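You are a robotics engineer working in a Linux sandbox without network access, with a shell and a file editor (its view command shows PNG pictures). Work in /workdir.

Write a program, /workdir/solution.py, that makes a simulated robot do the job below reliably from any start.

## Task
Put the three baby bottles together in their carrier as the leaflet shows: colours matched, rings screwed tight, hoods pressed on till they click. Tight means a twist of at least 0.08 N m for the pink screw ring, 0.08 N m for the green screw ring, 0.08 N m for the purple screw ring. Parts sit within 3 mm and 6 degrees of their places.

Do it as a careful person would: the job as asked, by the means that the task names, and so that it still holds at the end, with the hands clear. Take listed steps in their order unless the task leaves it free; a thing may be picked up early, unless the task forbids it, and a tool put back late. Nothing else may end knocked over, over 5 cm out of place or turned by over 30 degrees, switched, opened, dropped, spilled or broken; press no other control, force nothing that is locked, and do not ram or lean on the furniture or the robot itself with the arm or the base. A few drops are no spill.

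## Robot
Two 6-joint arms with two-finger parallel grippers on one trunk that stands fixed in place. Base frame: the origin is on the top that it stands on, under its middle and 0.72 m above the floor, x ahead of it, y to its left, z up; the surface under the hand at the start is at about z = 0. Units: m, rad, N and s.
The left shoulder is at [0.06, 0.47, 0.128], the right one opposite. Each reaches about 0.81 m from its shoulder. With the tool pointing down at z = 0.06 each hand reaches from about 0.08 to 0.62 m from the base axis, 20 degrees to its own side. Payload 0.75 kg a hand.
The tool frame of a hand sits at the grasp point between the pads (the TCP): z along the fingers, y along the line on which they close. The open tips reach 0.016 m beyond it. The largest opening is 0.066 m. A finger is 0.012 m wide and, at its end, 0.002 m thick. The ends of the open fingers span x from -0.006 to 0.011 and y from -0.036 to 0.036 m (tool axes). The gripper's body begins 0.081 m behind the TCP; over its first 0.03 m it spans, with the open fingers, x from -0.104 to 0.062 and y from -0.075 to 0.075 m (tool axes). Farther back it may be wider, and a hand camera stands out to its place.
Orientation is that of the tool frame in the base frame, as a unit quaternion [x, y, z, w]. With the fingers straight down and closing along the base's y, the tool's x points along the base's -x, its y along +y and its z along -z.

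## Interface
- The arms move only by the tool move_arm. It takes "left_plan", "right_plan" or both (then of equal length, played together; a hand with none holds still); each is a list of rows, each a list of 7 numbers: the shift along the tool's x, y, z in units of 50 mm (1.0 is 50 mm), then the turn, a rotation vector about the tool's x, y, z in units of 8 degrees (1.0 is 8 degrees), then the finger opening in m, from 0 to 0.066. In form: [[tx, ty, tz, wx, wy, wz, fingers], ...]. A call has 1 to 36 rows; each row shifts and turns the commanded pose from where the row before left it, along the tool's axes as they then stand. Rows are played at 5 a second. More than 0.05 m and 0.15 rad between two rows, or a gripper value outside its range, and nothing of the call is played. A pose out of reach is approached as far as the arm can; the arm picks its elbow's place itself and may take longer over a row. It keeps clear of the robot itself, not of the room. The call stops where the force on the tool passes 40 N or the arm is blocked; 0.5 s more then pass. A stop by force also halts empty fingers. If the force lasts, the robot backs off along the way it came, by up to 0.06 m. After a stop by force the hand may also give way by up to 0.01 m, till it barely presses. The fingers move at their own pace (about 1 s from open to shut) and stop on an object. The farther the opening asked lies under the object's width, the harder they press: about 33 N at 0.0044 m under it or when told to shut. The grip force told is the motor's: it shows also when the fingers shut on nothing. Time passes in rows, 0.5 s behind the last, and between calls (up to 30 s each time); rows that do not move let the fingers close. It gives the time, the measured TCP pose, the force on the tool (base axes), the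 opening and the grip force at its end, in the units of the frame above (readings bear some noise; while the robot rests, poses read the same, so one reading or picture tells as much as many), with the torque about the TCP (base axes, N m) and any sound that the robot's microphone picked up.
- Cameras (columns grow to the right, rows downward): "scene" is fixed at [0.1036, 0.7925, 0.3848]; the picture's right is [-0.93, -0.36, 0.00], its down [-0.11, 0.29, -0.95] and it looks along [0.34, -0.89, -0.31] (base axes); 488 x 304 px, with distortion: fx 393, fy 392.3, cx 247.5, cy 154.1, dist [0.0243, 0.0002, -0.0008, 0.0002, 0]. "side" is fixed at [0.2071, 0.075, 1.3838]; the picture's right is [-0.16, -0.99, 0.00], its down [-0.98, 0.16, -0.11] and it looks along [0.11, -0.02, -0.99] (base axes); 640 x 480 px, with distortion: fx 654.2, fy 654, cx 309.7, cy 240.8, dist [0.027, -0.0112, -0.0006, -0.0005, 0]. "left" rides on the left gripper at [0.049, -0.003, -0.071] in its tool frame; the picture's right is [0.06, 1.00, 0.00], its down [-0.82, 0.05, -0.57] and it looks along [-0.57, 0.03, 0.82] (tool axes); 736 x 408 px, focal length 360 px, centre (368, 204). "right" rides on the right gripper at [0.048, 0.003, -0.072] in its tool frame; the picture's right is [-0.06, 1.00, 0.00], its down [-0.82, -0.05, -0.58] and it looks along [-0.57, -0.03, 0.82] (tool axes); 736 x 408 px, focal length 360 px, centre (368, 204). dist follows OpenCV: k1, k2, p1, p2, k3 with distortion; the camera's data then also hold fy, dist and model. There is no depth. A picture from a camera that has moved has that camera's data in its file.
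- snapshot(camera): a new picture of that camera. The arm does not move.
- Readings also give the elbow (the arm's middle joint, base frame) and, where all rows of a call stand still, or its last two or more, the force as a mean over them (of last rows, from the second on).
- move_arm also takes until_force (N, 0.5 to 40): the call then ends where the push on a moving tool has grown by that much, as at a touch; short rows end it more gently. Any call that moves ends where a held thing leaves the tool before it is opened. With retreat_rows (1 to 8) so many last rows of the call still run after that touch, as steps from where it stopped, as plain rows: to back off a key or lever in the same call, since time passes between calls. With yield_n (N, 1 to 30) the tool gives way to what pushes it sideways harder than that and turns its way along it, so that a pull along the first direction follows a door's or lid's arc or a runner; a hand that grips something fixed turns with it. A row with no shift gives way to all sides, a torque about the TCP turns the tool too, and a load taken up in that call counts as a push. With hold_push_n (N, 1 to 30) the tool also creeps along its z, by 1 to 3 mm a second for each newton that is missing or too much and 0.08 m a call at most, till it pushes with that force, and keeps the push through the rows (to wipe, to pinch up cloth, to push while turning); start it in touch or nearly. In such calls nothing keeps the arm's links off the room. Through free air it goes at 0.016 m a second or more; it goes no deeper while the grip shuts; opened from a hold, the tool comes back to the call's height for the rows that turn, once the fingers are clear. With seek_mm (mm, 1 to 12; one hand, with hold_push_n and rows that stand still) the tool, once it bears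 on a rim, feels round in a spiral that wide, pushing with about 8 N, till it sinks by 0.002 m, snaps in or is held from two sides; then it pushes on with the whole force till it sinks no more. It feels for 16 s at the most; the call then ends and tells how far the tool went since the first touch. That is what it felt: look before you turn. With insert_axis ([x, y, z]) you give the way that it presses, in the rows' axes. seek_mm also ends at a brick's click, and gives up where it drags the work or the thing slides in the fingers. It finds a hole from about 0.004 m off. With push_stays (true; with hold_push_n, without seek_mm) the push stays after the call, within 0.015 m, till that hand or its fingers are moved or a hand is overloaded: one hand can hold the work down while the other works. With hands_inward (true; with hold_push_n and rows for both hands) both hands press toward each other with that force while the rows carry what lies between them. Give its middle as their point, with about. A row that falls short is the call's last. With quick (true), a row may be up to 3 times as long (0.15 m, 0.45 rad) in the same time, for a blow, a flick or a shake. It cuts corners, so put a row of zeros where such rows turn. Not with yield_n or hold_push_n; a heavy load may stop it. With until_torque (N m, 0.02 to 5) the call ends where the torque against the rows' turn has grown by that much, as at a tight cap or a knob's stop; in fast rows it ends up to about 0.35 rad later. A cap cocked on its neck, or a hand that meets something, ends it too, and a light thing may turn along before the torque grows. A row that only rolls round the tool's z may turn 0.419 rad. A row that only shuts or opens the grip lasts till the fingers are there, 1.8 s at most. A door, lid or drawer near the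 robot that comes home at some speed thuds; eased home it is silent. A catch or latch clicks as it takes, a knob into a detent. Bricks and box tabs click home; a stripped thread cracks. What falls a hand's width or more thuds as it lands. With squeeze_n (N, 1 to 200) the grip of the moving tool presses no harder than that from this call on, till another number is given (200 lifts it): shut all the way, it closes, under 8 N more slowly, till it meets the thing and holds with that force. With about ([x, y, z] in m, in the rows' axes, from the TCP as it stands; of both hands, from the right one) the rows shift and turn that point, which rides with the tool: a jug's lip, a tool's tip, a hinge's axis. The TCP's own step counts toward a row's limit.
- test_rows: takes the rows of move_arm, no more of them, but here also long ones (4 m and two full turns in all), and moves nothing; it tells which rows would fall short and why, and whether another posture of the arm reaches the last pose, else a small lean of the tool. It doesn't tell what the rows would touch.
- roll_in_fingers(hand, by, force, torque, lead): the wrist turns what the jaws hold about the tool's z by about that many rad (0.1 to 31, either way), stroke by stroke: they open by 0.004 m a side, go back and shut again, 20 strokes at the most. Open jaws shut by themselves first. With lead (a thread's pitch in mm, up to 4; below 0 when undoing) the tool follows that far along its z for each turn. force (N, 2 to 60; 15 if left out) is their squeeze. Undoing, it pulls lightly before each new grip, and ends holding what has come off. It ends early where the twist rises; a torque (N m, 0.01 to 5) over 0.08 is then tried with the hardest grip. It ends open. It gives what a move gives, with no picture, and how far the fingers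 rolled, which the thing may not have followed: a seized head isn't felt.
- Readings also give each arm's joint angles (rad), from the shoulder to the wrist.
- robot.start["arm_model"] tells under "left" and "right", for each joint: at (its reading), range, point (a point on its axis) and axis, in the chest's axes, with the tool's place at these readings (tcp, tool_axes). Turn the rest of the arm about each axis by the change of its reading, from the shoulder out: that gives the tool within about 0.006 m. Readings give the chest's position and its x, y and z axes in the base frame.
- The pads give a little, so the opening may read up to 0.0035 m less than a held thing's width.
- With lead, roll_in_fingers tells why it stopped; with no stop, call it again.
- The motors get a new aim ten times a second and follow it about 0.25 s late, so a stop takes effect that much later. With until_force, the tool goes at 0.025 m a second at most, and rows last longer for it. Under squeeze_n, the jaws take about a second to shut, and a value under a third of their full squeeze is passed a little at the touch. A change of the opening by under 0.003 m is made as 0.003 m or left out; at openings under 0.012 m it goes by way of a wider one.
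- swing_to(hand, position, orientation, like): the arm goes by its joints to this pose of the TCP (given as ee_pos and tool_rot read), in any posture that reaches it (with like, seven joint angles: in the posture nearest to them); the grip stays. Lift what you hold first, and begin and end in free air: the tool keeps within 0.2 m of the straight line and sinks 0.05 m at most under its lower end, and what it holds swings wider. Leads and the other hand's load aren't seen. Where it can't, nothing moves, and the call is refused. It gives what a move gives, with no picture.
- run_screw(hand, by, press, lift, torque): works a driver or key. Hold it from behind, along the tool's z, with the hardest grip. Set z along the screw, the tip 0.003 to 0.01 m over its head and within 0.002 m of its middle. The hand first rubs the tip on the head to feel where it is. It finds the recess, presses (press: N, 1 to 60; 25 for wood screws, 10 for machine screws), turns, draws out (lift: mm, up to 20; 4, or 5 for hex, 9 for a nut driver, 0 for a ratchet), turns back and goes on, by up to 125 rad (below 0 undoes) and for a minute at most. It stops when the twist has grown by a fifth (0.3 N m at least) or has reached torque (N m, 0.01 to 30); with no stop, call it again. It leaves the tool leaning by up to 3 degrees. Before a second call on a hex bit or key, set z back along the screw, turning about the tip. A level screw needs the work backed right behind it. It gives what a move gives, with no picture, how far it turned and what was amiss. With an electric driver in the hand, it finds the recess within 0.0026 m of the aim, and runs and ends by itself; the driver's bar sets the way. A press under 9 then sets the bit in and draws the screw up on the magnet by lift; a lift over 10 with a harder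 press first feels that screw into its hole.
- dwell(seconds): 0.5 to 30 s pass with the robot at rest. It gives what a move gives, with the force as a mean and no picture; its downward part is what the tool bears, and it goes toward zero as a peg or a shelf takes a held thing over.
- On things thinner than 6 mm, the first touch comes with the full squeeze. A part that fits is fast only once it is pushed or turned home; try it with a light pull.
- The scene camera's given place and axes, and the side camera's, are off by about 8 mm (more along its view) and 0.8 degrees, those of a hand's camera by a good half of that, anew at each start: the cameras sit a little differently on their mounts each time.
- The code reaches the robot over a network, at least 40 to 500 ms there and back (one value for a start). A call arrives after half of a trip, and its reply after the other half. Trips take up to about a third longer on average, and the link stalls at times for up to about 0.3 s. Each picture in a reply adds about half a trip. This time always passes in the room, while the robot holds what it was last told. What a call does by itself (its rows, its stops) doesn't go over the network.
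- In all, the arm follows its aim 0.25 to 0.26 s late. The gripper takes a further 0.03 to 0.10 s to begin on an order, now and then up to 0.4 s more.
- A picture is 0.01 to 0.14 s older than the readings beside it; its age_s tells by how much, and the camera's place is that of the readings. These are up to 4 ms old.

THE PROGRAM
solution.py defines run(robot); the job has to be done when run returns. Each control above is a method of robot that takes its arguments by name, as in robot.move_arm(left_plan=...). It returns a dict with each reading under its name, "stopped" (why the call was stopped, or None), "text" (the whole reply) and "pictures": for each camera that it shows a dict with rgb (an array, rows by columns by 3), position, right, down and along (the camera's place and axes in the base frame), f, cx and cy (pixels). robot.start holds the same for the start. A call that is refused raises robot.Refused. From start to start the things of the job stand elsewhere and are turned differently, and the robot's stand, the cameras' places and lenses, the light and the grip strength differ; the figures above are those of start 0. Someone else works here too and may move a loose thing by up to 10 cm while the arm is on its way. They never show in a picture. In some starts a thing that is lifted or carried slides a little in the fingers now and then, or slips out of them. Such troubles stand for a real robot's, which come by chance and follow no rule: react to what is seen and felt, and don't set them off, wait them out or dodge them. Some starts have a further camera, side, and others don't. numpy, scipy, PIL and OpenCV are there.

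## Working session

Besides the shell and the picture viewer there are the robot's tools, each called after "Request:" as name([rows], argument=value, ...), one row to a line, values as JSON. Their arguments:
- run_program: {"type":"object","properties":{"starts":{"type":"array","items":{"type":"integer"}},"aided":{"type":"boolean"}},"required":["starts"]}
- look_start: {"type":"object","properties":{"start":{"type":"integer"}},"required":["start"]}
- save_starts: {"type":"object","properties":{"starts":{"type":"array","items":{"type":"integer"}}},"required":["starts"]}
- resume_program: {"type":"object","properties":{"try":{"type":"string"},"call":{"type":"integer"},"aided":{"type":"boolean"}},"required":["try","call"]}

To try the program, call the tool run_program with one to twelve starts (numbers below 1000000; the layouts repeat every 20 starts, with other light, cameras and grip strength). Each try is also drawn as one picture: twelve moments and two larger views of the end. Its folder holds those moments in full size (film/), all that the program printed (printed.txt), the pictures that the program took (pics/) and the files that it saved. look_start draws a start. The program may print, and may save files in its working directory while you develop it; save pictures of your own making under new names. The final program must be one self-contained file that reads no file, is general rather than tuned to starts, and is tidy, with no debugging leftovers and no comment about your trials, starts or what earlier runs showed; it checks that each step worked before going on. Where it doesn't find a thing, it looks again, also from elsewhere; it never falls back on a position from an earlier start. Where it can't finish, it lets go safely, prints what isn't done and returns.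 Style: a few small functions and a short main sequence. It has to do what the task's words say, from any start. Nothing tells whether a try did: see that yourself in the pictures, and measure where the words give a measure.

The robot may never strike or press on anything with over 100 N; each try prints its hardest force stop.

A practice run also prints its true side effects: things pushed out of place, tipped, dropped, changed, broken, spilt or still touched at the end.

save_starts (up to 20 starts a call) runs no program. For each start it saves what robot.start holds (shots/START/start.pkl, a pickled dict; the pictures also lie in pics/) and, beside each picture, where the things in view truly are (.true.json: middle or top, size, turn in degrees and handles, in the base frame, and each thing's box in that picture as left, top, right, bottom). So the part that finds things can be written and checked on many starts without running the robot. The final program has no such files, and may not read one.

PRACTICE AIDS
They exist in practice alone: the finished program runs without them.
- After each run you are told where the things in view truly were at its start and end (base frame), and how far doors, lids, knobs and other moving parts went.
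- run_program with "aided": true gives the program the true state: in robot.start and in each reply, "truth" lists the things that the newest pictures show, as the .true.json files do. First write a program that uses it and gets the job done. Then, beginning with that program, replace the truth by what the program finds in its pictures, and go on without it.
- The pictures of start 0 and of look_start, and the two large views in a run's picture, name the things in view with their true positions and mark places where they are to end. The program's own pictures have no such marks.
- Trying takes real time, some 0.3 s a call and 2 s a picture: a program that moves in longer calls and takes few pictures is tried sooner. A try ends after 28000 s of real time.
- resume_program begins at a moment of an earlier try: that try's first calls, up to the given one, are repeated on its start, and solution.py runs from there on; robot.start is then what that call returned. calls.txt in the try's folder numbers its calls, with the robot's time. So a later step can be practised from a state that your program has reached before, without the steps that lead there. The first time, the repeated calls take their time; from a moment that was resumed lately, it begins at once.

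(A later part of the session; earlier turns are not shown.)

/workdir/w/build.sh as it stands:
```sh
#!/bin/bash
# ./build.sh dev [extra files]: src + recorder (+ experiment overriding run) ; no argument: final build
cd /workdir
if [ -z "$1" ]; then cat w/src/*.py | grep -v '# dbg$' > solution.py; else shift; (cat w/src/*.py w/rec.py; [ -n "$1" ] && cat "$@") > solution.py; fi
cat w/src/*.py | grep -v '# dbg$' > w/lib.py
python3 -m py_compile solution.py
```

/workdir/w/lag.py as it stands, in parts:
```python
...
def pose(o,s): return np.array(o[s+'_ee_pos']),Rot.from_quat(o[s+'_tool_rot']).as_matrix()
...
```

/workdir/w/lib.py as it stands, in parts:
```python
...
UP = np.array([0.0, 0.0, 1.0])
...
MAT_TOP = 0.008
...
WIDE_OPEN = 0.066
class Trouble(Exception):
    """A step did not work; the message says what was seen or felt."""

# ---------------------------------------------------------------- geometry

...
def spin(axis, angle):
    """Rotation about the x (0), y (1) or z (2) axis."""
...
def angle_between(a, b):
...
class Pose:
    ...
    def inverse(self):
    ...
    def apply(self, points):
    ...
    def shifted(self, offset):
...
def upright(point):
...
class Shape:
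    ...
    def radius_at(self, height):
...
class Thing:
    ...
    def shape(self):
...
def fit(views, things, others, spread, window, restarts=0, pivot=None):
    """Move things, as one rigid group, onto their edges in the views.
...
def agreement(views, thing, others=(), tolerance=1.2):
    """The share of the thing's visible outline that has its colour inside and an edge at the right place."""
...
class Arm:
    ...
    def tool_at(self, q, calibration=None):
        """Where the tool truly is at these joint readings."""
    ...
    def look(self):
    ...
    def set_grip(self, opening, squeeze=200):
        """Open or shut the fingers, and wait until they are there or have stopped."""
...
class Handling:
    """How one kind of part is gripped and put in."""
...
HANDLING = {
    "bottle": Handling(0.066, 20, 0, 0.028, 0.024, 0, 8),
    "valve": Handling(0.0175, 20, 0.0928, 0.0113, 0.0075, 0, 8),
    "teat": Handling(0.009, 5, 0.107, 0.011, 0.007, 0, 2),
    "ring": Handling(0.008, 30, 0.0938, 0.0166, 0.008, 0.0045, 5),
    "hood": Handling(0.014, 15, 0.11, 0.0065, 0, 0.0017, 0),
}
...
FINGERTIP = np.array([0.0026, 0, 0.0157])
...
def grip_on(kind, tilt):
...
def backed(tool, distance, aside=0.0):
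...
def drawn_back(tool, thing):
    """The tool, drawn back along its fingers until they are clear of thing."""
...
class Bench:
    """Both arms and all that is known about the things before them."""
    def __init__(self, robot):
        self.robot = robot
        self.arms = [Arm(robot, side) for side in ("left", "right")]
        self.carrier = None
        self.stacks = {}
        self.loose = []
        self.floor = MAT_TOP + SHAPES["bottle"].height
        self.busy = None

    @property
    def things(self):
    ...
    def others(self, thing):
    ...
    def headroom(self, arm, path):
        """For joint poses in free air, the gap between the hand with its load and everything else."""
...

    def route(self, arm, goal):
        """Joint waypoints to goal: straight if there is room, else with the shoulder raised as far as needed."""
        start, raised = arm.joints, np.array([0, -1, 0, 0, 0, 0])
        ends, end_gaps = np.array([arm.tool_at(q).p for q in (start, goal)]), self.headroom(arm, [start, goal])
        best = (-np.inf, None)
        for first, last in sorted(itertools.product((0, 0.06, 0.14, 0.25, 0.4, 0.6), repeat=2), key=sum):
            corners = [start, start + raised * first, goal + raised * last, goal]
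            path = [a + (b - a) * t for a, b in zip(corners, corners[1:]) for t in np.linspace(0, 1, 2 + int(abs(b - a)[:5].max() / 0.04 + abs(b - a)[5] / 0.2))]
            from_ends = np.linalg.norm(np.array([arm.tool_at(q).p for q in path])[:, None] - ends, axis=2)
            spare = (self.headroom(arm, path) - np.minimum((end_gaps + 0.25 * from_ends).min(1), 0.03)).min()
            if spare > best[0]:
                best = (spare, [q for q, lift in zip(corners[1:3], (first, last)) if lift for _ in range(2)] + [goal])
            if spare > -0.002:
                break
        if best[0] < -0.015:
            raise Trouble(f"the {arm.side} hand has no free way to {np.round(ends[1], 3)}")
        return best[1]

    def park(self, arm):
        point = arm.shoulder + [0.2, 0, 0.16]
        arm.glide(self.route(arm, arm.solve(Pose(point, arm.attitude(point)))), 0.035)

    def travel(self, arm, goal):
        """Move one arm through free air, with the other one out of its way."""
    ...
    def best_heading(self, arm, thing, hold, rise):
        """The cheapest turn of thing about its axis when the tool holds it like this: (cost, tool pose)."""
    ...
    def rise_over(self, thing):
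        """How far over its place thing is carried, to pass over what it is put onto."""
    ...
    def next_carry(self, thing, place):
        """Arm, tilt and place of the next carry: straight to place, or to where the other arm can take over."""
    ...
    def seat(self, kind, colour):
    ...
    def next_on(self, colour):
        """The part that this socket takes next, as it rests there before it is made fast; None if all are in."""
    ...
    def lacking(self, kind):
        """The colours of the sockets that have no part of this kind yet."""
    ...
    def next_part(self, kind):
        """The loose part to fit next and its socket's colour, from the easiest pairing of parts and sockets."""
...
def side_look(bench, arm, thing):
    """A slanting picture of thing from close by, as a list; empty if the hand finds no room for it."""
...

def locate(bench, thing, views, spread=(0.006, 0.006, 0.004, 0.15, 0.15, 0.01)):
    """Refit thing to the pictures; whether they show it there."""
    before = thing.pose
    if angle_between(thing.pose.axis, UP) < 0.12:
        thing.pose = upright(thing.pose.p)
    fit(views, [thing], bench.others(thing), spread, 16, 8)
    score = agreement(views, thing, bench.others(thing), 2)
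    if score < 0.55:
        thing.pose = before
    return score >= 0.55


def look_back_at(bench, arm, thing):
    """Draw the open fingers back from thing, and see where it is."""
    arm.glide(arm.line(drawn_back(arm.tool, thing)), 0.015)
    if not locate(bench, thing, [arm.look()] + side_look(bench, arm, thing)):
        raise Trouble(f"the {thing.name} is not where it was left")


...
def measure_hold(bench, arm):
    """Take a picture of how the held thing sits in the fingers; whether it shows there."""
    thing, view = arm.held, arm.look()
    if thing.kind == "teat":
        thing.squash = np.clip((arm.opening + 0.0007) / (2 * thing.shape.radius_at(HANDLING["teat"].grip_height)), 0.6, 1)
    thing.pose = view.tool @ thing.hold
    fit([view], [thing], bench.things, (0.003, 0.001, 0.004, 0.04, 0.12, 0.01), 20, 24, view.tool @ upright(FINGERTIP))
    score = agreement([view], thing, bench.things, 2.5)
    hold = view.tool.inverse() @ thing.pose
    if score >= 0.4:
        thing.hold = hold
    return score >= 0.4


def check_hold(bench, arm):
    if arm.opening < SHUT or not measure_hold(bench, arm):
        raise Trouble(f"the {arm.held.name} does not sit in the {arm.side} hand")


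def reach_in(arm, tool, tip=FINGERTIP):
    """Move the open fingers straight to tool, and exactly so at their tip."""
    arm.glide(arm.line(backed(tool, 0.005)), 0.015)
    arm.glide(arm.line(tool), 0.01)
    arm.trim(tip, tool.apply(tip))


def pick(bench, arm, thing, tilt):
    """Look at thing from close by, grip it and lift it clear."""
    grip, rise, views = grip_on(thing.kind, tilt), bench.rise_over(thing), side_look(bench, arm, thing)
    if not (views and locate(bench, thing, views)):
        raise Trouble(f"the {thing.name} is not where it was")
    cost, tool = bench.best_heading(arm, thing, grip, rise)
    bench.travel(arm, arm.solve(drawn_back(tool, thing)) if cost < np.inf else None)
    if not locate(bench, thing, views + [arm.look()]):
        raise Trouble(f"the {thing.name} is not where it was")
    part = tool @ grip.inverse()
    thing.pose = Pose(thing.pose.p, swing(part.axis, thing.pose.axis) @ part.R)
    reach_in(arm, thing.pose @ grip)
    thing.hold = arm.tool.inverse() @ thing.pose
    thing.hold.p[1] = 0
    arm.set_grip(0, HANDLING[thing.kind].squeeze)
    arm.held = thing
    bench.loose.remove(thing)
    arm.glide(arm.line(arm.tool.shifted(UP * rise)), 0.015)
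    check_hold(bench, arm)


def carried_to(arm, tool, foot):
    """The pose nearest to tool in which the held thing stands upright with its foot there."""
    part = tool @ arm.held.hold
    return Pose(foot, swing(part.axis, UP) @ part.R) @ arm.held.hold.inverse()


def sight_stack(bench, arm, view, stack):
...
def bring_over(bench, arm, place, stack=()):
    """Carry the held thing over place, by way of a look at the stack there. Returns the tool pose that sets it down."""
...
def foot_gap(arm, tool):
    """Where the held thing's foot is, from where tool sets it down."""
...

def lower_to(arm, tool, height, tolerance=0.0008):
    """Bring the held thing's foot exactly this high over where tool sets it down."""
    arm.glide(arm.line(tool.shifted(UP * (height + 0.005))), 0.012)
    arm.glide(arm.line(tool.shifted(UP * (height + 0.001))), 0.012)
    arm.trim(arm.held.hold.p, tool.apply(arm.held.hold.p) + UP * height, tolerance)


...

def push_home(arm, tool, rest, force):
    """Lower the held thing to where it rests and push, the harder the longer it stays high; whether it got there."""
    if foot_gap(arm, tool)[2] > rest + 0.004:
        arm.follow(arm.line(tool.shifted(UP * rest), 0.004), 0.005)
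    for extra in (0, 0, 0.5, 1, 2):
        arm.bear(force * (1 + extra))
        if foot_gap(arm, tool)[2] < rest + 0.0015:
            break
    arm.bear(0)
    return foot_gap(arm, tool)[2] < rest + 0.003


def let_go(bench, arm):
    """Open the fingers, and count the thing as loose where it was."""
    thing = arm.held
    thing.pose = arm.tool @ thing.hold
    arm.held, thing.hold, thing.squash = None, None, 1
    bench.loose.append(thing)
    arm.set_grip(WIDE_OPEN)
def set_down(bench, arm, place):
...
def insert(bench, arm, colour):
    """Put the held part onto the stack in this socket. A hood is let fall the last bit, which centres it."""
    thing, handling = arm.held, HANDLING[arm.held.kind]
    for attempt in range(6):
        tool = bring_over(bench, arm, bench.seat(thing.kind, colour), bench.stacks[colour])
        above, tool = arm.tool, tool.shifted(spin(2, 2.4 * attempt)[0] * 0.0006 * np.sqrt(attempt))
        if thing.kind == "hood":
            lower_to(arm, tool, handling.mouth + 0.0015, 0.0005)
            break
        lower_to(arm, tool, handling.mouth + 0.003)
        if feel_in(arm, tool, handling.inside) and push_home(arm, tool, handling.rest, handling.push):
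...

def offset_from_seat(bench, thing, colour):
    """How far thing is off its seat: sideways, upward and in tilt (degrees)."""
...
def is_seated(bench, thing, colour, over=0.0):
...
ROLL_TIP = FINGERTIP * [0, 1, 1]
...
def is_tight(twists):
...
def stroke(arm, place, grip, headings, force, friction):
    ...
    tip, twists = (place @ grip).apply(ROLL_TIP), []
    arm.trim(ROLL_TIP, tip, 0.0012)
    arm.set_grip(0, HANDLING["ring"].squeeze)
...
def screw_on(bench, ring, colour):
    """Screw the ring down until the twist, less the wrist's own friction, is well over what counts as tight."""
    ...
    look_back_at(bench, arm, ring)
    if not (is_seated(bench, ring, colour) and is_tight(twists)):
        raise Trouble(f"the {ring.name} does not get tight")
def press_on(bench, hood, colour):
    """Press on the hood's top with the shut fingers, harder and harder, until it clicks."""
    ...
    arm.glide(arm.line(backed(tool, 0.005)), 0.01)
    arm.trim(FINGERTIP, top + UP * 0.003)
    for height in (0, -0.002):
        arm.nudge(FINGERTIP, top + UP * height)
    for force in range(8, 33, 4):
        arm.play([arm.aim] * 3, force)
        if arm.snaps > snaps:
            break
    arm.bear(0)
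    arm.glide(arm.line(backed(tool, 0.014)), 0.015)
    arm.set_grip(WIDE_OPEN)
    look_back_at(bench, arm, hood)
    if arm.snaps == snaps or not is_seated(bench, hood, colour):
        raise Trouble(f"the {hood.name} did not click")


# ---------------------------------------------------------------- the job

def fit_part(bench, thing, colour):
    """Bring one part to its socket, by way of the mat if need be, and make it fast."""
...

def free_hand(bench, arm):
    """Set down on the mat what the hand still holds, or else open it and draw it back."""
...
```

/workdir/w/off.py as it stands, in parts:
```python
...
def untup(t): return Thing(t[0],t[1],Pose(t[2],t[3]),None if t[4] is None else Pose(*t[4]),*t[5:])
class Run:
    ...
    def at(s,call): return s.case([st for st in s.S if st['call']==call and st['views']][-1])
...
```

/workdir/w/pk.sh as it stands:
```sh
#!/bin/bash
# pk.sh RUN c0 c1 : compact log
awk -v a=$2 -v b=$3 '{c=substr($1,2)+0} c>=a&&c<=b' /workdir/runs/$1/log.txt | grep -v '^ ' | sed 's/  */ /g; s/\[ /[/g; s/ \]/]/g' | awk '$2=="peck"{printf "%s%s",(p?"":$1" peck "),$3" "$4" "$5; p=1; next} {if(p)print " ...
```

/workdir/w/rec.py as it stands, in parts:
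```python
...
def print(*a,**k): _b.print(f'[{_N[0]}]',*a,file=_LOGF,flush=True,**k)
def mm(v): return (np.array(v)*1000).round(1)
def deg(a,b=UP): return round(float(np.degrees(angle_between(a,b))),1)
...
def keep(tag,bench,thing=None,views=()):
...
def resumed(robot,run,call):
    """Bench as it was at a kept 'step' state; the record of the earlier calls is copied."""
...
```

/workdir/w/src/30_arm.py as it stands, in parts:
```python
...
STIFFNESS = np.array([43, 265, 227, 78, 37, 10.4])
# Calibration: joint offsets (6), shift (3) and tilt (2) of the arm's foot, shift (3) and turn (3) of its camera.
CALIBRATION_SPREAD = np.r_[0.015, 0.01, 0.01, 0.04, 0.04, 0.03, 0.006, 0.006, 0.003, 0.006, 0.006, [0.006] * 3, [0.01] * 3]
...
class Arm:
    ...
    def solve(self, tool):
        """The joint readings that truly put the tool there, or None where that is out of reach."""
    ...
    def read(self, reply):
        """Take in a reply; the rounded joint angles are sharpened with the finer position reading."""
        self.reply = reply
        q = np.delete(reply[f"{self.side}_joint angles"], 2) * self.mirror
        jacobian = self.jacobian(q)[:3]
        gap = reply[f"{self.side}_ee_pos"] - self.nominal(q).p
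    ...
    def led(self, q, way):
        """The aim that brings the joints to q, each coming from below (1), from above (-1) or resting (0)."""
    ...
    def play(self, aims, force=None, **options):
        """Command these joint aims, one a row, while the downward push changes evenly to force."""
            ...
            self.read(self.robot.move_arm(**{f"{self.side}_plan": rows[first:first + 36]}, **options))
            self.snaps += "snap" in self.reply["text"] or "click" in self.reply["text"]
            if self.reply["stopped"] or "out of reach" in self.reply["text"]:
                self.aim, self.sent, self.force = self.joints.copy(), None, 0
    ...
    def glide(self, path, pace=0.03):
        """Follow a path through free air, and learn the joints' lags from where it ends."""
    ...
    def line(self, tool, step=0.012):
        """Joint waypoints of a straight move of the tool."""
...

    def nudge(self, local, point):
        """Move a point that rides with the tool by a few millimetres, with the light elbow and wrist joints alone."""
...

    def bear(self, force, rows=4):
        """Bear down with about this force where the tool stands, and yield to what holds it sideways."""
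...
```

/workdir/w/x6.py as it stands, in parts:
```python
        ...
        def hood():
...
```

```bash
cd /workdir; python3 - <<'E'
import glob,re,collections,numpy as np
D=collections.defaultdict(list)
for f in glob.glob('runs/02[34]_start*/log.txt'):
    for l in open(f):
        m=re.match(r'\[(\d+)\]\s+(locate|hold|stack|found) (\w+) (\w+) ([\d.]+) ?([\d.]*)',l)
        if m: D[m[2],m[4]].append((float(m[5]),f[5:-8].replace('_start','/')+':'+m[1],float(m[6]) if m[6] else 0))
for k in sorted(D):
    v=sorted(D[k]); s=np.array([x[0] for x in v])
    print(k,len(v),'pct5/50',np.percentile(s,[5,50]).round(2),[(x[0],x[1]) for x in v[:4]], ('open',np.percentile([x[2] for x in v],[0,5,50,95,100])) if k[0]=='hold' else '')
E
grep -h "hold" runs/024_start*/log.txt | sed 's/\[ */[/g; s/  */ /g' | awk '{gsub(/[][]/,""); if ($7^2+$8^2+$9^2>6 || $10>3) print}' | head -30
```

```text
('found', 'bottle') 42 pct5/50 [0.72 0.85] [(0.65, '024/6:58'), (0.67, '024/10:58'), (0.72, '024/4:58'), (0.74, '023/0:58')] 
('found', 'hood') 243 pct5/50 [0.76 0.87] [(0.63, '024/7:58'), (0.68, '024/2:717'), (0.7, '024/2:317'), (0.71, '024/2:624')] 
('found', 'ring') 198 pct5/50 [0.79 0.87] [(0.73, '024/5:58'), (0.75, '023/2:58'), (0.76, '024/5:218'), (0.76, '024/8:503')] 
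('found', 'teat') 144 pct5/50 [0.84 0.89] [(0.79, '024/4:58'), (0.8, '024/2:779'), (0.81, '024/7:58'), (0.83, '024/8:58')] 
('found', 'valve') 55 pct5/50 [0.68 0.85] [(0.6, '024/6:350'), (0.65, '024/6:58'), (0.67, '024/6:257'), (0.69, '024/4:58')] 
('hold', 'bottle') 154 pct5/50 [0.67 0.85] [(0.6, '024/9:215'), (0.63, '023/0:100'), (0.63, '024/11:154'), (0.65, '024/11:82')] ('open', array([49.3 , 49.5 , 50.65, 51.1 , 51.2 ]))
('hold', 'hood') 68 pct5/50 [0.67 0.85] [(0.54, '024/5:1407'), (0.55, '024/5:1450'), (0.61, '024/7:818'), (0.66, '024/6:1299')] ('open', array([47.8, 48. , 48.4, 49. , 49.1]))
('hold', 'ring') 139 pct5/50 [0.79 0.9 ] [(0.71, '023/0:397'), (0.73, '024/7:429'), (0.74, '023/1:488'), (0.76, '024/4:431')] ('open', array([47.8, 47.8, 48.5, 48.9, 49. ]))
('hold', 'teat') 104 pct5/50 [0.85 0.89] [(0.3, '023/2:279'), (0.57, '023/2:275'), (0.83, '023/1:309'), (0.85, '023/0:320')] ('open', array([ 9.   , 23.5  , 24.6  , 27.885, 28.2  ]))
('hold', 'valve') 134 pct5/50 [0.45 0.88] [(0.41, '024/6:366'), (0.43, '024/6:370'), (0.43, '024/6:496'), (0.43, '024/6:653')] ('open', array([12.4, 12.6, 12.8, 27.2, 27.2]))
('locate', 'bottle') 168 pct5/50 [0.84 0.92] [(0.73, '023/2:149'), (0.77, '024/3:97'), (0.79, '023/3:90'), (0.82, '023/2:176')] 
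('locate', 'hood') 142 pct5/50 [0.73 0.87] [(0.65, '024/3:969'), (0.68, '024/7:808'), (0.69, '024/10:744'), (0.7, '024/7:810')] 
('locate', 'ring') 148 pct5/50 [0.83 0.93] [(0.78, '024/5:1212'), (0.78, '024/5:903'), (0.79, '024/11:476'), (0.8, '024/7:515')] 
('locate', 'teat') 152 pct5/50 [0.83 0.93] [(0.79, '024/7:298'), (0.8, '024/5:368'), (0.8, '024/5:401'), (0.81, '024/10:332')] 
('locate', 'valve') 134 pct5/50 [0.8  0.89] [(0.0, '024/5:190'), (0.56, '024/6:353'), (0.63, '024/6:355'), (0.76, '024/7:233')] 
('stack', 'bottle') 48 pct5/50 [0.69 0.84] [(0.65, '024/5:304'), (0.69, '024/7:211'), (0.69, '024/9:313'), (0.7, '023/2:187')] 
('stack', 'ring') 25 pct5/50 [0.73 0.8 ] [(0.72, '023/1:698'), (0.73, '024/10:753'), (0.75, '024/7:820'), (0.76, '023/0:809')] 
('stack', 'socket') 42 pct5/50 [0.74 0.8 ] [(0.65, '024/5:73'), (0.73, '024/11:141'), (0.74, '024/4:73'), (0.74, '024/5:107')] 
('stack', 'teat') 59 pct5/50 [0.85 0.9 ] [(0.83, '023/0:601'), (0.83, '023/1:471'), (0.84, '023/3:487'), (0.85, '023/3:472')] 
('stack', 'valve') 35 pct5/50 [0.85 0.91] [(0.84, '024/6:810'), (0.85, '023/2:277'), (0.85, '024/10:379'), (0.86, '024/11:323')] 
309 hold amber teat 0.89 24.0 -2.3 -0. -0.9 0.3
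690 hold pink ring 0.88 48.0 -1.1 -0. -0.1 5.1
871 hold pink hood 0.73 48.5 0. 0.3 3.2 0.9
942 hold pink ring 0.92 48.1 1.1 -0. -0.1 3.7
1178 hold green hood 0.93 48.3 2.1 0.3 -1.3 0.9
230 hold blue valve 0.89 12.6 -3.8 0.3 3.1 3.5
406 hold purple ring 0.88 47.8 -0.1 0. 5.6 0.3
978 hold purple hood 0.81 48.1 1.2 -0.1 -0.3 4.0
982 hold purple hood 0.79 47.8 0.1 0. 4.  1.1
765 hold purple hood 0.87 49.0 -2.1 0.1 2.3 0.5
853 hold pink hood 0.88 49.0 0.1 0.1 -1.5 3.7
378 hold amber teat 0.88 24.4 -2. 0.1 -2.5 0.2
1500 hold pink hood 0.91 49.0 2.6 -0.4 -0.4 4.6
308 hold amber teat 0.89 24.2 2.3 0. 3.3 1.5
361 hold amber teat 0.89 27.2 1. 0.2 -0.1 4.8
264 hold blue valve 0.88 12.9 -1.3 -1. 0.2 3.1
300 hold amber teat 0.85 23.8 -2. -0.2 -2.6 0.1
```

```bash
cd /workdir/w; cat >> off.py <<'E'
def bench_at(r,call,tag=None):
    st=[s for s in r.S if s['call']<=call and (tag is None or s['tag']==tag)][-1]
    b=Bench(r.f); b.carrier=st['carrier']; b.floor=MAT_TOP; b.loose=[untup(t) for t in st['loose']]; b.stacks={c:[untup(t) for t in s] for c,s in st['stacks'].items()}
    last=next(x[2] for x in r.R[call::-1] if x[0]!='snapshot')
    for a,d in zip(b.arms,st['arms']): a.calibration=d['calibration']; a.lags=d['lags']; a.read(last); a.held=d['held'] and untup(d['held'])
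    th=st['thing'] and next((t for t in b.things if np.allclose(t.pose.p,st['thing'][2])),None)
    return b,th
E
python3 - <<'E'
from off import *
for run,c,side in (('024_start2',289,1),('024_start8',320,0),('024_start9',402,1)):
    r=Run(run); b,th=bench_at(r,c); a=b.arms[side]
    cost,tool=b.best_heading(a,th,grip_on('teat',0),b.rise_over(th)); g=a.solve(drawn_back(tool,th))
    print(run,th.pose.p,a.joints,g,cost,b.headroom(a,[a.joints,g]))
    print(b.headroom(a,[a.joints+(g-a.joints)*t for t in np.linspace(0,1,11)]))
E
```

```text
024_start2 [ 0.1444 -0.0213  0.0018] [1.3741 0.0958 1.9546 0.016  0.8398 0.012 ] [1.3682 0.4003 1.5368 0.0245 1.2294 1.1247] 0.1761019271307621 [0.0219 0.0195]
[0.0219 0.023  0.0248 0.0237 0.0179 0.0129 0.0043 0.0016 0.005  0.0141 0.0195]
024_start8 [ 0.1404 -0.0006  0.001 ] [-1.3958  0.1807  1.8424  0.0471  0.8423  0.007 ] [-1.4119  0.5067  1.3799  0.0548  1.263  -1.1535] 0.2059404967617175 [0.0181 0.0196]
[ 0.0181  0.0213  0.0201  0.0142  0.0106  0.0006 -0.0033 -0.0006  0.0089  0.0202  0.0196]
024_start9 [0.1179 0.0359 0.0007] [ 1.327   0.0846  1.6509  0.0124  1.1427 -1.218 ] [ 1.4546  0.6007  1.2133 -0.0183  1.3445  1.1611] 1.5906136089984815 [0.0151 0.0065]
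[ 0.0151 -0.0087 -0.0117  0.0096  0.0181  0.0148  0.0036 -0.0112 -0.0012  0.0064  0.0065]
```

```bash
cd /workdir/w; cat > ed.py <<'E'
def sub(f,a,b,cnt=1):
    s=open(f).read(); assert s.count(a)>=1,(f,a); open(f,'w').write(s.replace(a,b) if cnt==0 else s.replace(a,b,cnt))
def between(f,a,b,new):
    s=open(f).read(); i=s.index(a); j=s.index(b,i) if b else len(s); open(f,'w').write(s[:i]+new+s[j:])
G,V,A,C,P,S,H,J=['/workdir/w/src/'+n+'.py' for n in ('10_geom','20_vision','30_arm','40_calib','50_plan','60_skills','70_handle','80_job')]
E
python3 - <<'E'
from ed import *
between(A,'    def nudge(self','    def bear(self','''    def nudge(self, local, point, movers=ELBOW_AND_WRIST, rows=2):
        """Move a point that rides with the tool by some millimetres with these joints alone, while friction holds the others."""
        tool, jacobian, step = self.tool, self.jacobian(self.joints), np.zeros(6)
        jacobian = (jacobian[:3] + np.cross(jacobian[3:].T, tool.R @ local).T)[:, movers]
        step[movers] = np.linalg.lstsq(jacobian, point - tool.apply(local), rcond=0.1)[0]
        aim = self.led(self.joints + step, np.where(step, np.clip(step / 0.002, -1, 1), [0, -0.3, 0, 0, 0, 0]))
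        self.play([self.aim + (aim - self.aim) * (k + 1) / rows for k in range(rows)])

    def trim(self, local, point, sideways=0.0008, upward=0.0012):
        """Nudge until the point that rides with the tool is there, within these tolerances."""
        for _ in range(8):
            gap = point - self.tool.apply(local)
            if abs(gap[2]) < upward and np.hypot(*gap[:2]) < sideways:
                break
            self.nudge(local, point, WRIST if abs(gap[2]) < upward else ELBOW_AND_WRIST)

''')
sub(A,'''# Calibration: joint''','''WRIST, ELBOW_AND_WRIST, SHOULDER_AND_WRIST = [3, 4], [2, 3, 4], [1, 3, 4]
# Calibration: joint''')
sub(A,'''            self.snaps += "snap" in self.reply["text"] or "click" in self.reply["text"]
''','')
sub(A,'''        self.reply = reply
''','''        self.reply = reply
        self.snaps += any(line.startswith("heard") and ("snap" in line or "click" in line) for line in reply.get("text", "").splitlines())
''')
between(H,'def lower_to','def push_home','''def lower_to(arm, tool, height, upward=0.0015):
    """Bring the held thing's foot this high, and exactly over where tool sets it down."""
    arm.glide(arm.line(tool.shifted(UP * (height + 0.005))), 0.012)
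    arm.glide(arm.line(tool.shifted(UP * (height + 0.001))), 0.012)
    arm.trim(arm.held.hold.p, tool.apply(arm.held.hold.p) + UP * height, 0.0005, upward)
    print("  lowered", mm(foot_gap(arm, tool)), deg((arm.tool @ arm.held.hold).axis))  # dbg


def feel_in(arm, tool, inside):
    """Sink the held thing in light steps; where it meets an edge, lift it a little and try beside it. Whether it got inside.

    The shoulder does the sinking: it is level with the bottles' necks, so it moves the hand straight down there.
    """
    foot, edges = arm.held.hold.p, 0
    target = tool.apply(foot)
    while (height := foot_gap(arm, tool)[2]) > inside and edges < 4:
        arm.nudge(foot, target + UP * (height - 0.007), SHOULDER_AND_WRIST, 3)
        print("    peck", mm(foot_gap(arm, tool)))  # dbg
        if foot_gap(arm, tool)[2] > max(height - 0.002, inside):
            edges += 1
            target = tool.apply(foot) + spin(2, 2.1 * edges)[0] * 0.0007
            arm.nudge(foot, target + UP * (height + 0.004), SHOULDER_AND_WRIST, 3)
            arm.trim(foot, target + UP * (height + 0.003), 0.0005, 0.002)
            print("    peck", "UP", mm(foot_gap(arm, tool))[2:])  # dbg
    return height <= inside


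''')
sub(H,'lower_to(arm, tool, handling.mouth + 0.0015, 0.0005)','lower_to(arm, tool, handling.mouth + 0.0015, 0.0007)')
sub(H,'lower_to(arm, tool, handling.mouth + 0.003)','lower_to(arm, tool, handling.mouth + 0.0035)')
sub(H,'''        above, tool = arm.tool, tool.shifted(spin(2, 2.4 * attempt)[0] * 0.0006 * np.sqrt(attempt))
''','''        above = arm.tool
''')
sub(H,'for attempt in range(6):\n        tool = bring_over','for _ in range(4):\n        tool = bring_over')
sub(H,'arm.trim(ROLL_TIP, tip, 0.0012)','arm.trim(ROLL_TIP, tip, 0.0012, 0.002)')
sub(H,'if score >= 0.4:\n        thing.hold = hold\n    return score >= 0.4','if score >= 0.5:\n        thing.hold = hold\n    return score >= 0.5')
sub(P,'"teat": Handling(0.009,','"teat": Handling(0.008,')
sub(P,'"ring": Handling(0.008,','"ring": Handling(0.0065,')
sub(P,'"hood": Handling(0.014,','"hood": Handling(0.012,')
E
cat > x2.py <<'E'

def run(robot):
    bench=resumed(robot,RUN,CALL)
    try:
        thing,colour=bench.next_part('ring'); place=bench.seat('ring',colour)
        cost,arm,tilt,goal=bench.next_carry(thing,place); print('CARRY',thing.name,arm.side,tilt)
        pick(bench,arm,thing,tilt); h=HANDLING['ring']
        for k in range(8):
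            tool=bring_over(bench,arm,place,bench.stacks[colour]); above=arm.tool
            lower_to(arm,tool,h.mouth+0.0035)
            print('RESULT',feel_in(arm,tool,h.inside))
            arm.glide(arm.line(above),0.01)
    except Exception: print(traceback.format_exc())
E
echo "RUN,CALL='024_start5',430" > x3.py; ./build.sh dev w/x2.py w/x3.py; head -3 ../runs/024_start5/calls.txt
```

```text
1 1.0 s swing_to
2 4.7 s move_arm
3 5.8 s swing_to
```

Request:
resume_program(try="024_start5", call=430)

```text
start 5: the program ran to its end; ended at 843 s after 32 calls; force stops 0; side effects: fb ring purple is still touched; picture: runs/025_start5/film.png
truly, at the start (base frame, m): pink baby bottle middle [0.482, 0.323, 0.06], turned 168.0 degrees; air valve middle [0.225, 0.169, 0.021], turned 125.0 degrees; rubber teat middle [0.166, 0.079, 0.021], turned -152.0 degrees; green baby bottle middle [0.508, 0.192, 0.06], turned 71.0 degrees; air valve middle [0.281, 0.078, 0.021], turned -6.0 degrees; rubber teat middle [0.252, -0.04, 0.029], turned -169.0 degrees; purple baby bottle middle [0.393, 0.271, 0.06], turned 71.0 degrees; air valve middle [0.212, -0.11, 0.021], turned -168.0 degrees; rubber teat middle [0.293, -0.122, 0.029], turned 59.0 degrees; pink screw ring middle [0.5, -0.215, 0.02], turned -94.0 degrees; pink bottle hood middle [0.5, -0.305, 0.031], turned -87.0 degrees; green screw ring middle [0.426, -0.255, 0.02], turned 16.0 degrees; green bottle hood middle [0.419, -0.331, 0.031], turned -97.0 degrees; purple screw ring middle [0.214, -0.335, 0.02], turned -97.0 degrees; purple bottle hood middle [0.214, -0.253, 0.031], turned -17.0 degrees; bottle carrier middle [0.385, -0.01, 0.026], turned -90.0 degrees
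truly, at the end (base frame, m): pink baby bottle middle [0.385, 0.078, 0.068], turned 123.0 degrees; air valve middle [0.385, 0.079, 0.122], turned 110.0 degrees; rubber teat middle [0.384, 0.079, 0.144], turned -136.0 degrees; green baby bottle middle [0.385, -0.01, 0.068], turned 41.0 degrees; air valve middle [0.338, -0.07, 0.182], turned -169.0 degrees; rubber teat middle [0.338, -0.071, 0.204], turned 148.0 degrees; purple baby bottle middle [0.338, -0.071, 0.128], turned 14.0 degrees; air valve middle [0.384, -0.01, 0.122], turned -152.0 degrees; rubber teat middle [0.384, -0.011, 0.144], turned 179.0 degrees; pink screw ring middle [0.5, -0.215, 0.02], turned -94.0 degrees; pink bottle hood middle [0.5, -0.305, 0.031], turned -87.0 degrees; green screw ring middle [0.426, -0.255, 0.02], turned 16.0 degrees; green bottle hood middle [0.419, -0.331, 0.031], turned -97.0 degrees; purple screw ring middle [0.338, -0.071, 0.186], turned -96.0 degrees; purple bottle hood middle [0.214, -0.253, 0.031], turned -17.0 degrees; bottle carrier middle [0.385, -0.01, 0.026], turned -90.0 degrees
```

```bash
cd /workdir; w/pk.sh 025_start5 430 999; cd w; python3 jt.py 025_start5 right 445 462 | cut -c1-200
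```

```text
[430] CARRY purple ring right 0
[432] locate purple ring 0.88 [213.1 -330.7 10.2] moved [-0.2 -0.4 1.9] 0.6
[434] locate purple ring 0.92 [213.5 -330.9 10.] moved [0.4 -0.1 -0.2] 0.4
[444] at grip [-1.1 -0.2 -1.] 0.4
[446] gripped 48.1 33.0
[448] hold purple ring 0.84 48.1 [-0.1 -0. -0.3] 0.5
[450] stack amber teat 0.9 [-0.1 0.1 -0.]
[452] hold purple ring 0.86 47.8 [0.1 0. -0.] 0.1
[457] lowered [-0.3 0.1 19.3] 0.5
[458] peck [-0.2 -0.9 10.3][1. 0.2 5.2]
[459] RESULT True
[462] stack amber teat 0.0 [-0. 0.1 -0.]
[462] Traceback (most recent call last):
447 4 daim [  1.  -82.2 -56.5   1.3 125.   -3.9] dq [ -1.9 -69.5 -48.3  -0.6 115.1  -4. ] lead [  6.7 -25.4 -18.8   3.   14.6   8.9] dtip [ 1.9  0.4 25.6]
449 23 daim [  226.4   809.5 -1506.4     3.8   703.7   214.5] dq [  229.8   788.4 -1501.5     5.    710.    217. ] lead [  3.3  -4.3 -23.8   1.8   8.3   6.4] dtip [121.1 265.2 139.5]
451 7 daim [-112.4   27.   -48.1    2.3   18.6 -101. ] dq [-109.9   27.8  -50.5    6.    19.6  -96. ] lead [  0.8  -5.2 -21.4  -2.    7.3   1.4] dtip [ 46.1 -26.5   0.8]
453 5 daim [  10.   -36.2  164.5   -2.  -145.5    0.8] dq [   5.7  -11.9  147.2    0.3 -139.4    2. ] lead [  5.  -29.4  -4.   -4.3   1.2   0.3] dtip [ -2.6   2.1 -38.1]
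454 2 daim [ -8.3  32.2  12.3  -1.5 -13.8  -1.3] dq [ -0.   11.3  16.   -6.  -22.1   0. ] lead [-3.2 -8.4 -7.7  0.2  9.5 -1.1] dtip [  1.7   0.2 -10.4]
455 2 daim [  5.6 -15.5 -20.5  -4.7   8.4   4.9] dq [-0.   0.3 -6.9 -1.  13.1  0. ] lead [  2.5 -24.2 -21.3  -3.5   4.7   3.9] dtip [-0.6 -1.1  1.9]
456 2 daim [-0.   0.3  8.5  0.  -3.4 -0. ] dq [ 0.4  0.6  0.5 -1.8 -6.8  0. ] lead [  2.  -24.5 -13.3  -1.6   8.1   3.9] dtip [ 1.   0.9 -0.5]
457 2 daim [ 0.4  0.6  0.5 -1.   2.  -0. ] dq [ 0.5  0.2 -0.4 -1.8  3.5  0. ] lead [  1.9 -24.2 -12.4  -0.9   6.7   3.9] dtip [-0.3 -0.6  0. ]
458 3 daim [ 0.5 32.9 -0.4 -0.8 -1.4  0. ] dq [-0.6 16.9  2.2 -2.2  0.3  1. ] lead [  3.   -8.2 -15.1   0.5   5.    2.9] dtip [ 0.2 -0.8 -9. ]
459 3 daim [-0.6 16.8  2.2  1.6 -4.3  1. ] dq [ -0.5   7.8   4.2  -0.2 -12.2   0. ] lead [  3.    0.8 -17.    2.3  12.9   3.9] dtip [ 1.2  1.1 -5.1]
460 13 daim [ -10.1  -59.7 -166.6   11.   158.5   -4.8] dq [  -0.6  -27.1 -157.2    8.8  167.3   -5. ] lead [ -6.6 -31.9 -26.4   4.5   4.    4.1] dtip [-3.  -2.2 60.5]
461 7 daim [112.9   2.1  57.9  -7.8 -18.3 100.9] dq [108.4 -20.1  35.5  -3.2 -16.1 103. ] lead [-2.1 -9.7 -3.9 -0.   1.8  2. ] dtip [-44.6  28.2  -0. ]
```

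```bash
cd /workdir/w; python3 - <<'E'
from ed import *
between(P,'    def route(self','    def park(self','''    def route(self, arm, goal):
        """Joint waypoints to goal: straight if there is room, else with the shoulder raised and the waist turned as far as needed."""
        start, lifts = arm.joints, (0, 0.06, 0.14, 0.25, 0.4, 0.6)
        ends, end_gaps = np.array([arm.tool_at(q).p for q in (start, goal)]), self.headroom(arm, [start, goal])
        best = (-np.inf, None)
        for sway, (first, last) in itertools.product((0, 0.15, -0.15), sorted(itertools.product(lifts, repeat=2), key=sum)):
            corners = [start, start + [sway, -first, 0, 0, 0, 0], goal + [sway, -last, 0, 0, 0, 0], goal]
            path = [a + (b - a) * t for a, b in zip(corners, corners[1:])
                    for t in np.linspace(0, 1, 2 + int(abs(b - a)[:5].max() / 0.04 + abs(b - a)[5] / 0.2))]
            from_ends = np.linalg.norm(np.array([arm.tool_at(q).p for q in path])[:, None] - ends, axis=2)
            spare = (self.headroom(arm, path) - np.minimum((end_gaps + 0.25 * from_ends).min(1), 0.03)).min()
            if spare > best[0]:
                best = (spare, [q for q, lift in zip(corners[1:3], (first, last)) if lift or sway for _ in range(2)] + [goal])
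            if spare > -0.002:
                break
        if best[0] < -0.015:
            raise Trouble(f"the {arm.side} hand has no free way to {np.round(ends[1], 3)}")
        return best[1]

''')
sub(P,'''        self.busy = None
''','''        self.busy = None
        self.clicked = set()
''')
between(S,'def locate','def look_back_at','''def locate(bench, thing, views):
    """Refit thing to the pictures, searching more widely if it does not agree well at first."""
    before, others, best = thing.pose, bench.others(thing), (0, thing.pose)
    for shift, tilt, restarts in ((0.006, 0.15, 8), (0.012, 0.4, 30)) if views else ():
        thing.pose = upright(before.p) if angle_between(before.axis, UP) < 0.12 else before
        fit(views, [thing], others, (shift, shift, shift * 0.7, tilt, tilt, 0.01), 16, restarts)
        best = max(best, (agreement(views, thing, others, 2), thing.pose), key=lambda result: result[0])
        if best[0] > 0.75:
            break
    thing.pose = best[1]
    print("  locate", thing.name, round(best[0], 2), mm(thing.pose.p), "moved", mm(thing.pose.p - before.p), deg(thing.pose.axis))  # dbg
    keep("locate", bench, thing, views)  # dbg
    if best[0] < 0.6:
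        thing.pose = before
        raise Trouble(f"the {thing.name} is not where it was")


''')
sub(S,'''    if not locate(bench, thing, [arm.look()] + side_look(bench, arm, thing)):
        raise Trouble(f"the {thing.name} is not where it was left")''','''    locate(bench, thing, [arm.look()] + side_look(bench, arm, thing))''')
between(H,'def check_hold','def reach_in','')
between(H,'def pick','    part = tool @ grip.inverse()','''def pick(bench, arm, thing, tilt, views):
    """Take one more look at thing from right before the fingers, grip it and lift it clear."""
    grip, rise = grip_on(thing.kind, tilt), bench.rise_over(thing)
    tool = bench.best_heading(arm, thing, grip, rise)[1]
    bench.travel(arm, arm.solve(drawn_back(tool, thing)))
    locate(bench, thing, views + [arm.look()])
''')
between(H,'    arm.set_grip(0, HANDLING[thing.kind].squeeze)','def carried_to','''    arm.set_grip(0, HANDLING[thing.kind].squeeze)
    print("  gripped", mm(arm.opening), arm.reply[f"{arm.side}_grip_force"])  # dbg
    width = 2 * thing.shape.radius_at(HANDLING[thing.kind].grip_height)
    if not 0.65 * width < arm.opening < width + 0.003:
        raise Trouble(f"the {thing.name} is not between the fingers")
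    arm.held = thing
    bench.loose.remove(thing)
    arm.glide(arm.line(arm.tool.shifted(UP * rise)), 0.015)
    if not measure_hold(bench, arm):
        raise Trouble(f"the {thing.name} does not sit in the {arm.side} hand")


''')
sub(H,'''            check_hold(bench, arm)
            if thing.pose.p[2] < bench.seat(thing.kind, colour).p[2] + handling.rest + 0.004:
                break
''','''            if not measure_hold(bench, arm) or thing.pose.p[2] < bench.next_on(colour).pose.p[2] + 0.004:
                break
''')
between(H,'def offset_from_seat','# ------','''def is_seated(bench, thing, colour, over, tilt=5):
    """Whether thing is on its seat, no more than over too high and tilted by no more than so many degrees."""
    gap = thing.pose.p - bench.seat(thing.kind, colour).p
    print("  SEAT", thing.name, colour, mm([np.hypot(*gap[:2]), gap[2]]), deg(thing.pose.axis))  # dbg
    return np.hypot(*gap[:2]) < 0.005 and gap[2] < over and angle_between(thing.pose.axis, UP) < np.radians(tilt)


''')
sub(H,'if not (is_seated(bench, ring, colour) and is_tight(twists)):','if not (is_seated(bench, ring, colour, 0.0025) and is_tight(twists)):')
sub(H,'''    arm.trim(FINGERTIP, top + UP * 0.003)
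    for height in (0, -0.002):
        arm.nudge(FINGERTIP, top + UP * height)
''','''    arm.trim(FINGERTIP, top + UP * 0.003, 0.001, 0.002)
    arm.nudge(FINGERTIP, top, SHOULDER_AND_WRIST)
''')
between(H,'''        if arm.snaps > snaps:''',None,'''        if arm.snaps > snaps:
            bench.clicked.add(colour)
            break
    arm.play([arm.aim] * 3, 0)
    arm.glide(arm.line(backed(tool, 0.014)), 0.015)
    arm.set_grip(WIDE_OPEN)
    look_back_at(bench, arm, hood)
    if colour not in bench.clicked or not is_seated(bench, hood, colour, 0.003, 8):
        raise Trouble(f"the {hood.name} did not click")
''')
sub(H,'''    let_go(bench, arm)
    thing.pose = bench.next_on(colour).pose
''','''    let_go(bench, arm)
    thing.pose = bench.next_on(colour).pose
''')
between(J,'def fit_part','def free_hand','''def is_ready(bench, thing, colour):
    """Whether thing rests in its place. A ring that is this low has caught the thread, and must not be lifted again."""
    if thing.kind == "ring" or colour in bench.clicked:
        return is_seated(bench, thing, colour, 0.0085, 10)
    return is_seated(bench, thing, colour, HANDLING[thing.kind].rest + 0.003)


def fit_part(bench, thing, colour):
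    """Bring one part to its socket, by way of the mat if need be, and make it fast."""
    place, views = bench.seat(thing.kind, colour), []
    for _ in range(12):
        if is_ready(bench, thing, colour):
            break
        cost, arm, tilt, goal = bench.next_carry(thing, place)
        if not views or views[0].arm is not arm:
            views = side_look(bench, arm, thing)
            locate(bench, thing, views)
            continue
        print("CARRY", thing.name, "to", colour, arm.side, tilt, round(cost, 1), "direct" if goal is place else mm(goal.p))  # dbg
        pick(bench, arm, thing, tilt, views)
        if goal is place:
            insert(bench, arm, colour)
        else:
            set_down(bench, arm, goal)
        views = []
    else:
        raise Trouble(f"the {thing.name} does not sit right")
    keep("step", bench)  # dbg
    if thing.kind == "ring":
        screw_on(bench, thing, colour)
    if thing.kind == "hood" and colour not in bench.clicked:
        press_on(bench, thing, colour)
    bench.loose.remove(thing)
    bench.stacks[colour].append(thing)


''')
E
./build.sh dev; python3 - <<'E'
from off import *
for run,c,side in (('024_start2',289,1),('024_start8',320,0),('024_start9',402,1),('024_start6',322,1)):
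    r=Run(run); b,th=bench_at(r,c); a=b.arms[side]
    t=time.time(); col=b.lacking(th.kind)[-1]; cost,arm,tilt,goal=b.next_carry(th,b.seat(th.kind,col)); t1=time.time()
    cost,tool=b.best_heading(a,th,grip_on(th.kind,tilt),b.rise_over(th)); g=a.solve(drawn_back(tool,th))
    p=b.route(a,g); print(run,arm.side,tilt,cost,a.joints,len(p),p[0]-a.joints,t1-t,time.time()-t1)
r=Run('024_start6')
import lib
for c in (229,322,353,355):
    th,V,oth=r.at(c); b,th=bench_at(r,c); th.pose=upright(th.pose.p); t=time.time()
    try: locate(b,th,V)
    except Trouble as e: print(e)
    print(c,th.pose.p,np.degrees(angle_between(th.pose.axis,UP)),agreement(V,th,b.others(th),2),time.time()-t)
E
```

```text
024_start2 right 0 0.21463051460644464 [1.3741 0.0958 1.9546 0.016  0.8398 0.012 ] 5 [-0.15 -0.06  0.    0.    0.    0.  ] 0.14791393280029297 0.8417651653289795
024_start8 right -8 0.33834592912067185 [-1.3958  0.1807  1.8424  0.0471  0.8423  0.007 ] 5 [0.15 0.   0.   0.   0.   0.  ] 0.2778189182281494 0.4214198589324951
024_start9 right -8 0.7043534981041139 [ 1.327   0.0846  1.6509  0.0124  1.1427 -1.218 ] 5 [-0.15  0.    0.    0.    0.    0.  ] 0.29280591011047363 0.9365203380584717
024_start6 right -8 0.5883432161585911 [ 1.3084  0.2455  1.7657 -0.0512  0.838   0.031 ] 5 [-0.15  0.    0.    0.    0.    0.  ] 0.40702366828918457 0.89109206199646
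229 [0.2034 0.0106 0.0089] 34.90735813796141 0.8486486486486486 1.1754591464996338
322 [0.2032 0.0106 0.009 ] 34.910009251496 0.8594594594594595 1.2276551723480225
353 [0.2033 0.011  0.0085] 34.87369543875548 0.8918918918918919 0.22074317932128906
355 [0.2033 0.011  0.0085] 35.050474464590565 0.9271137026239067 0.4423675537109375
```

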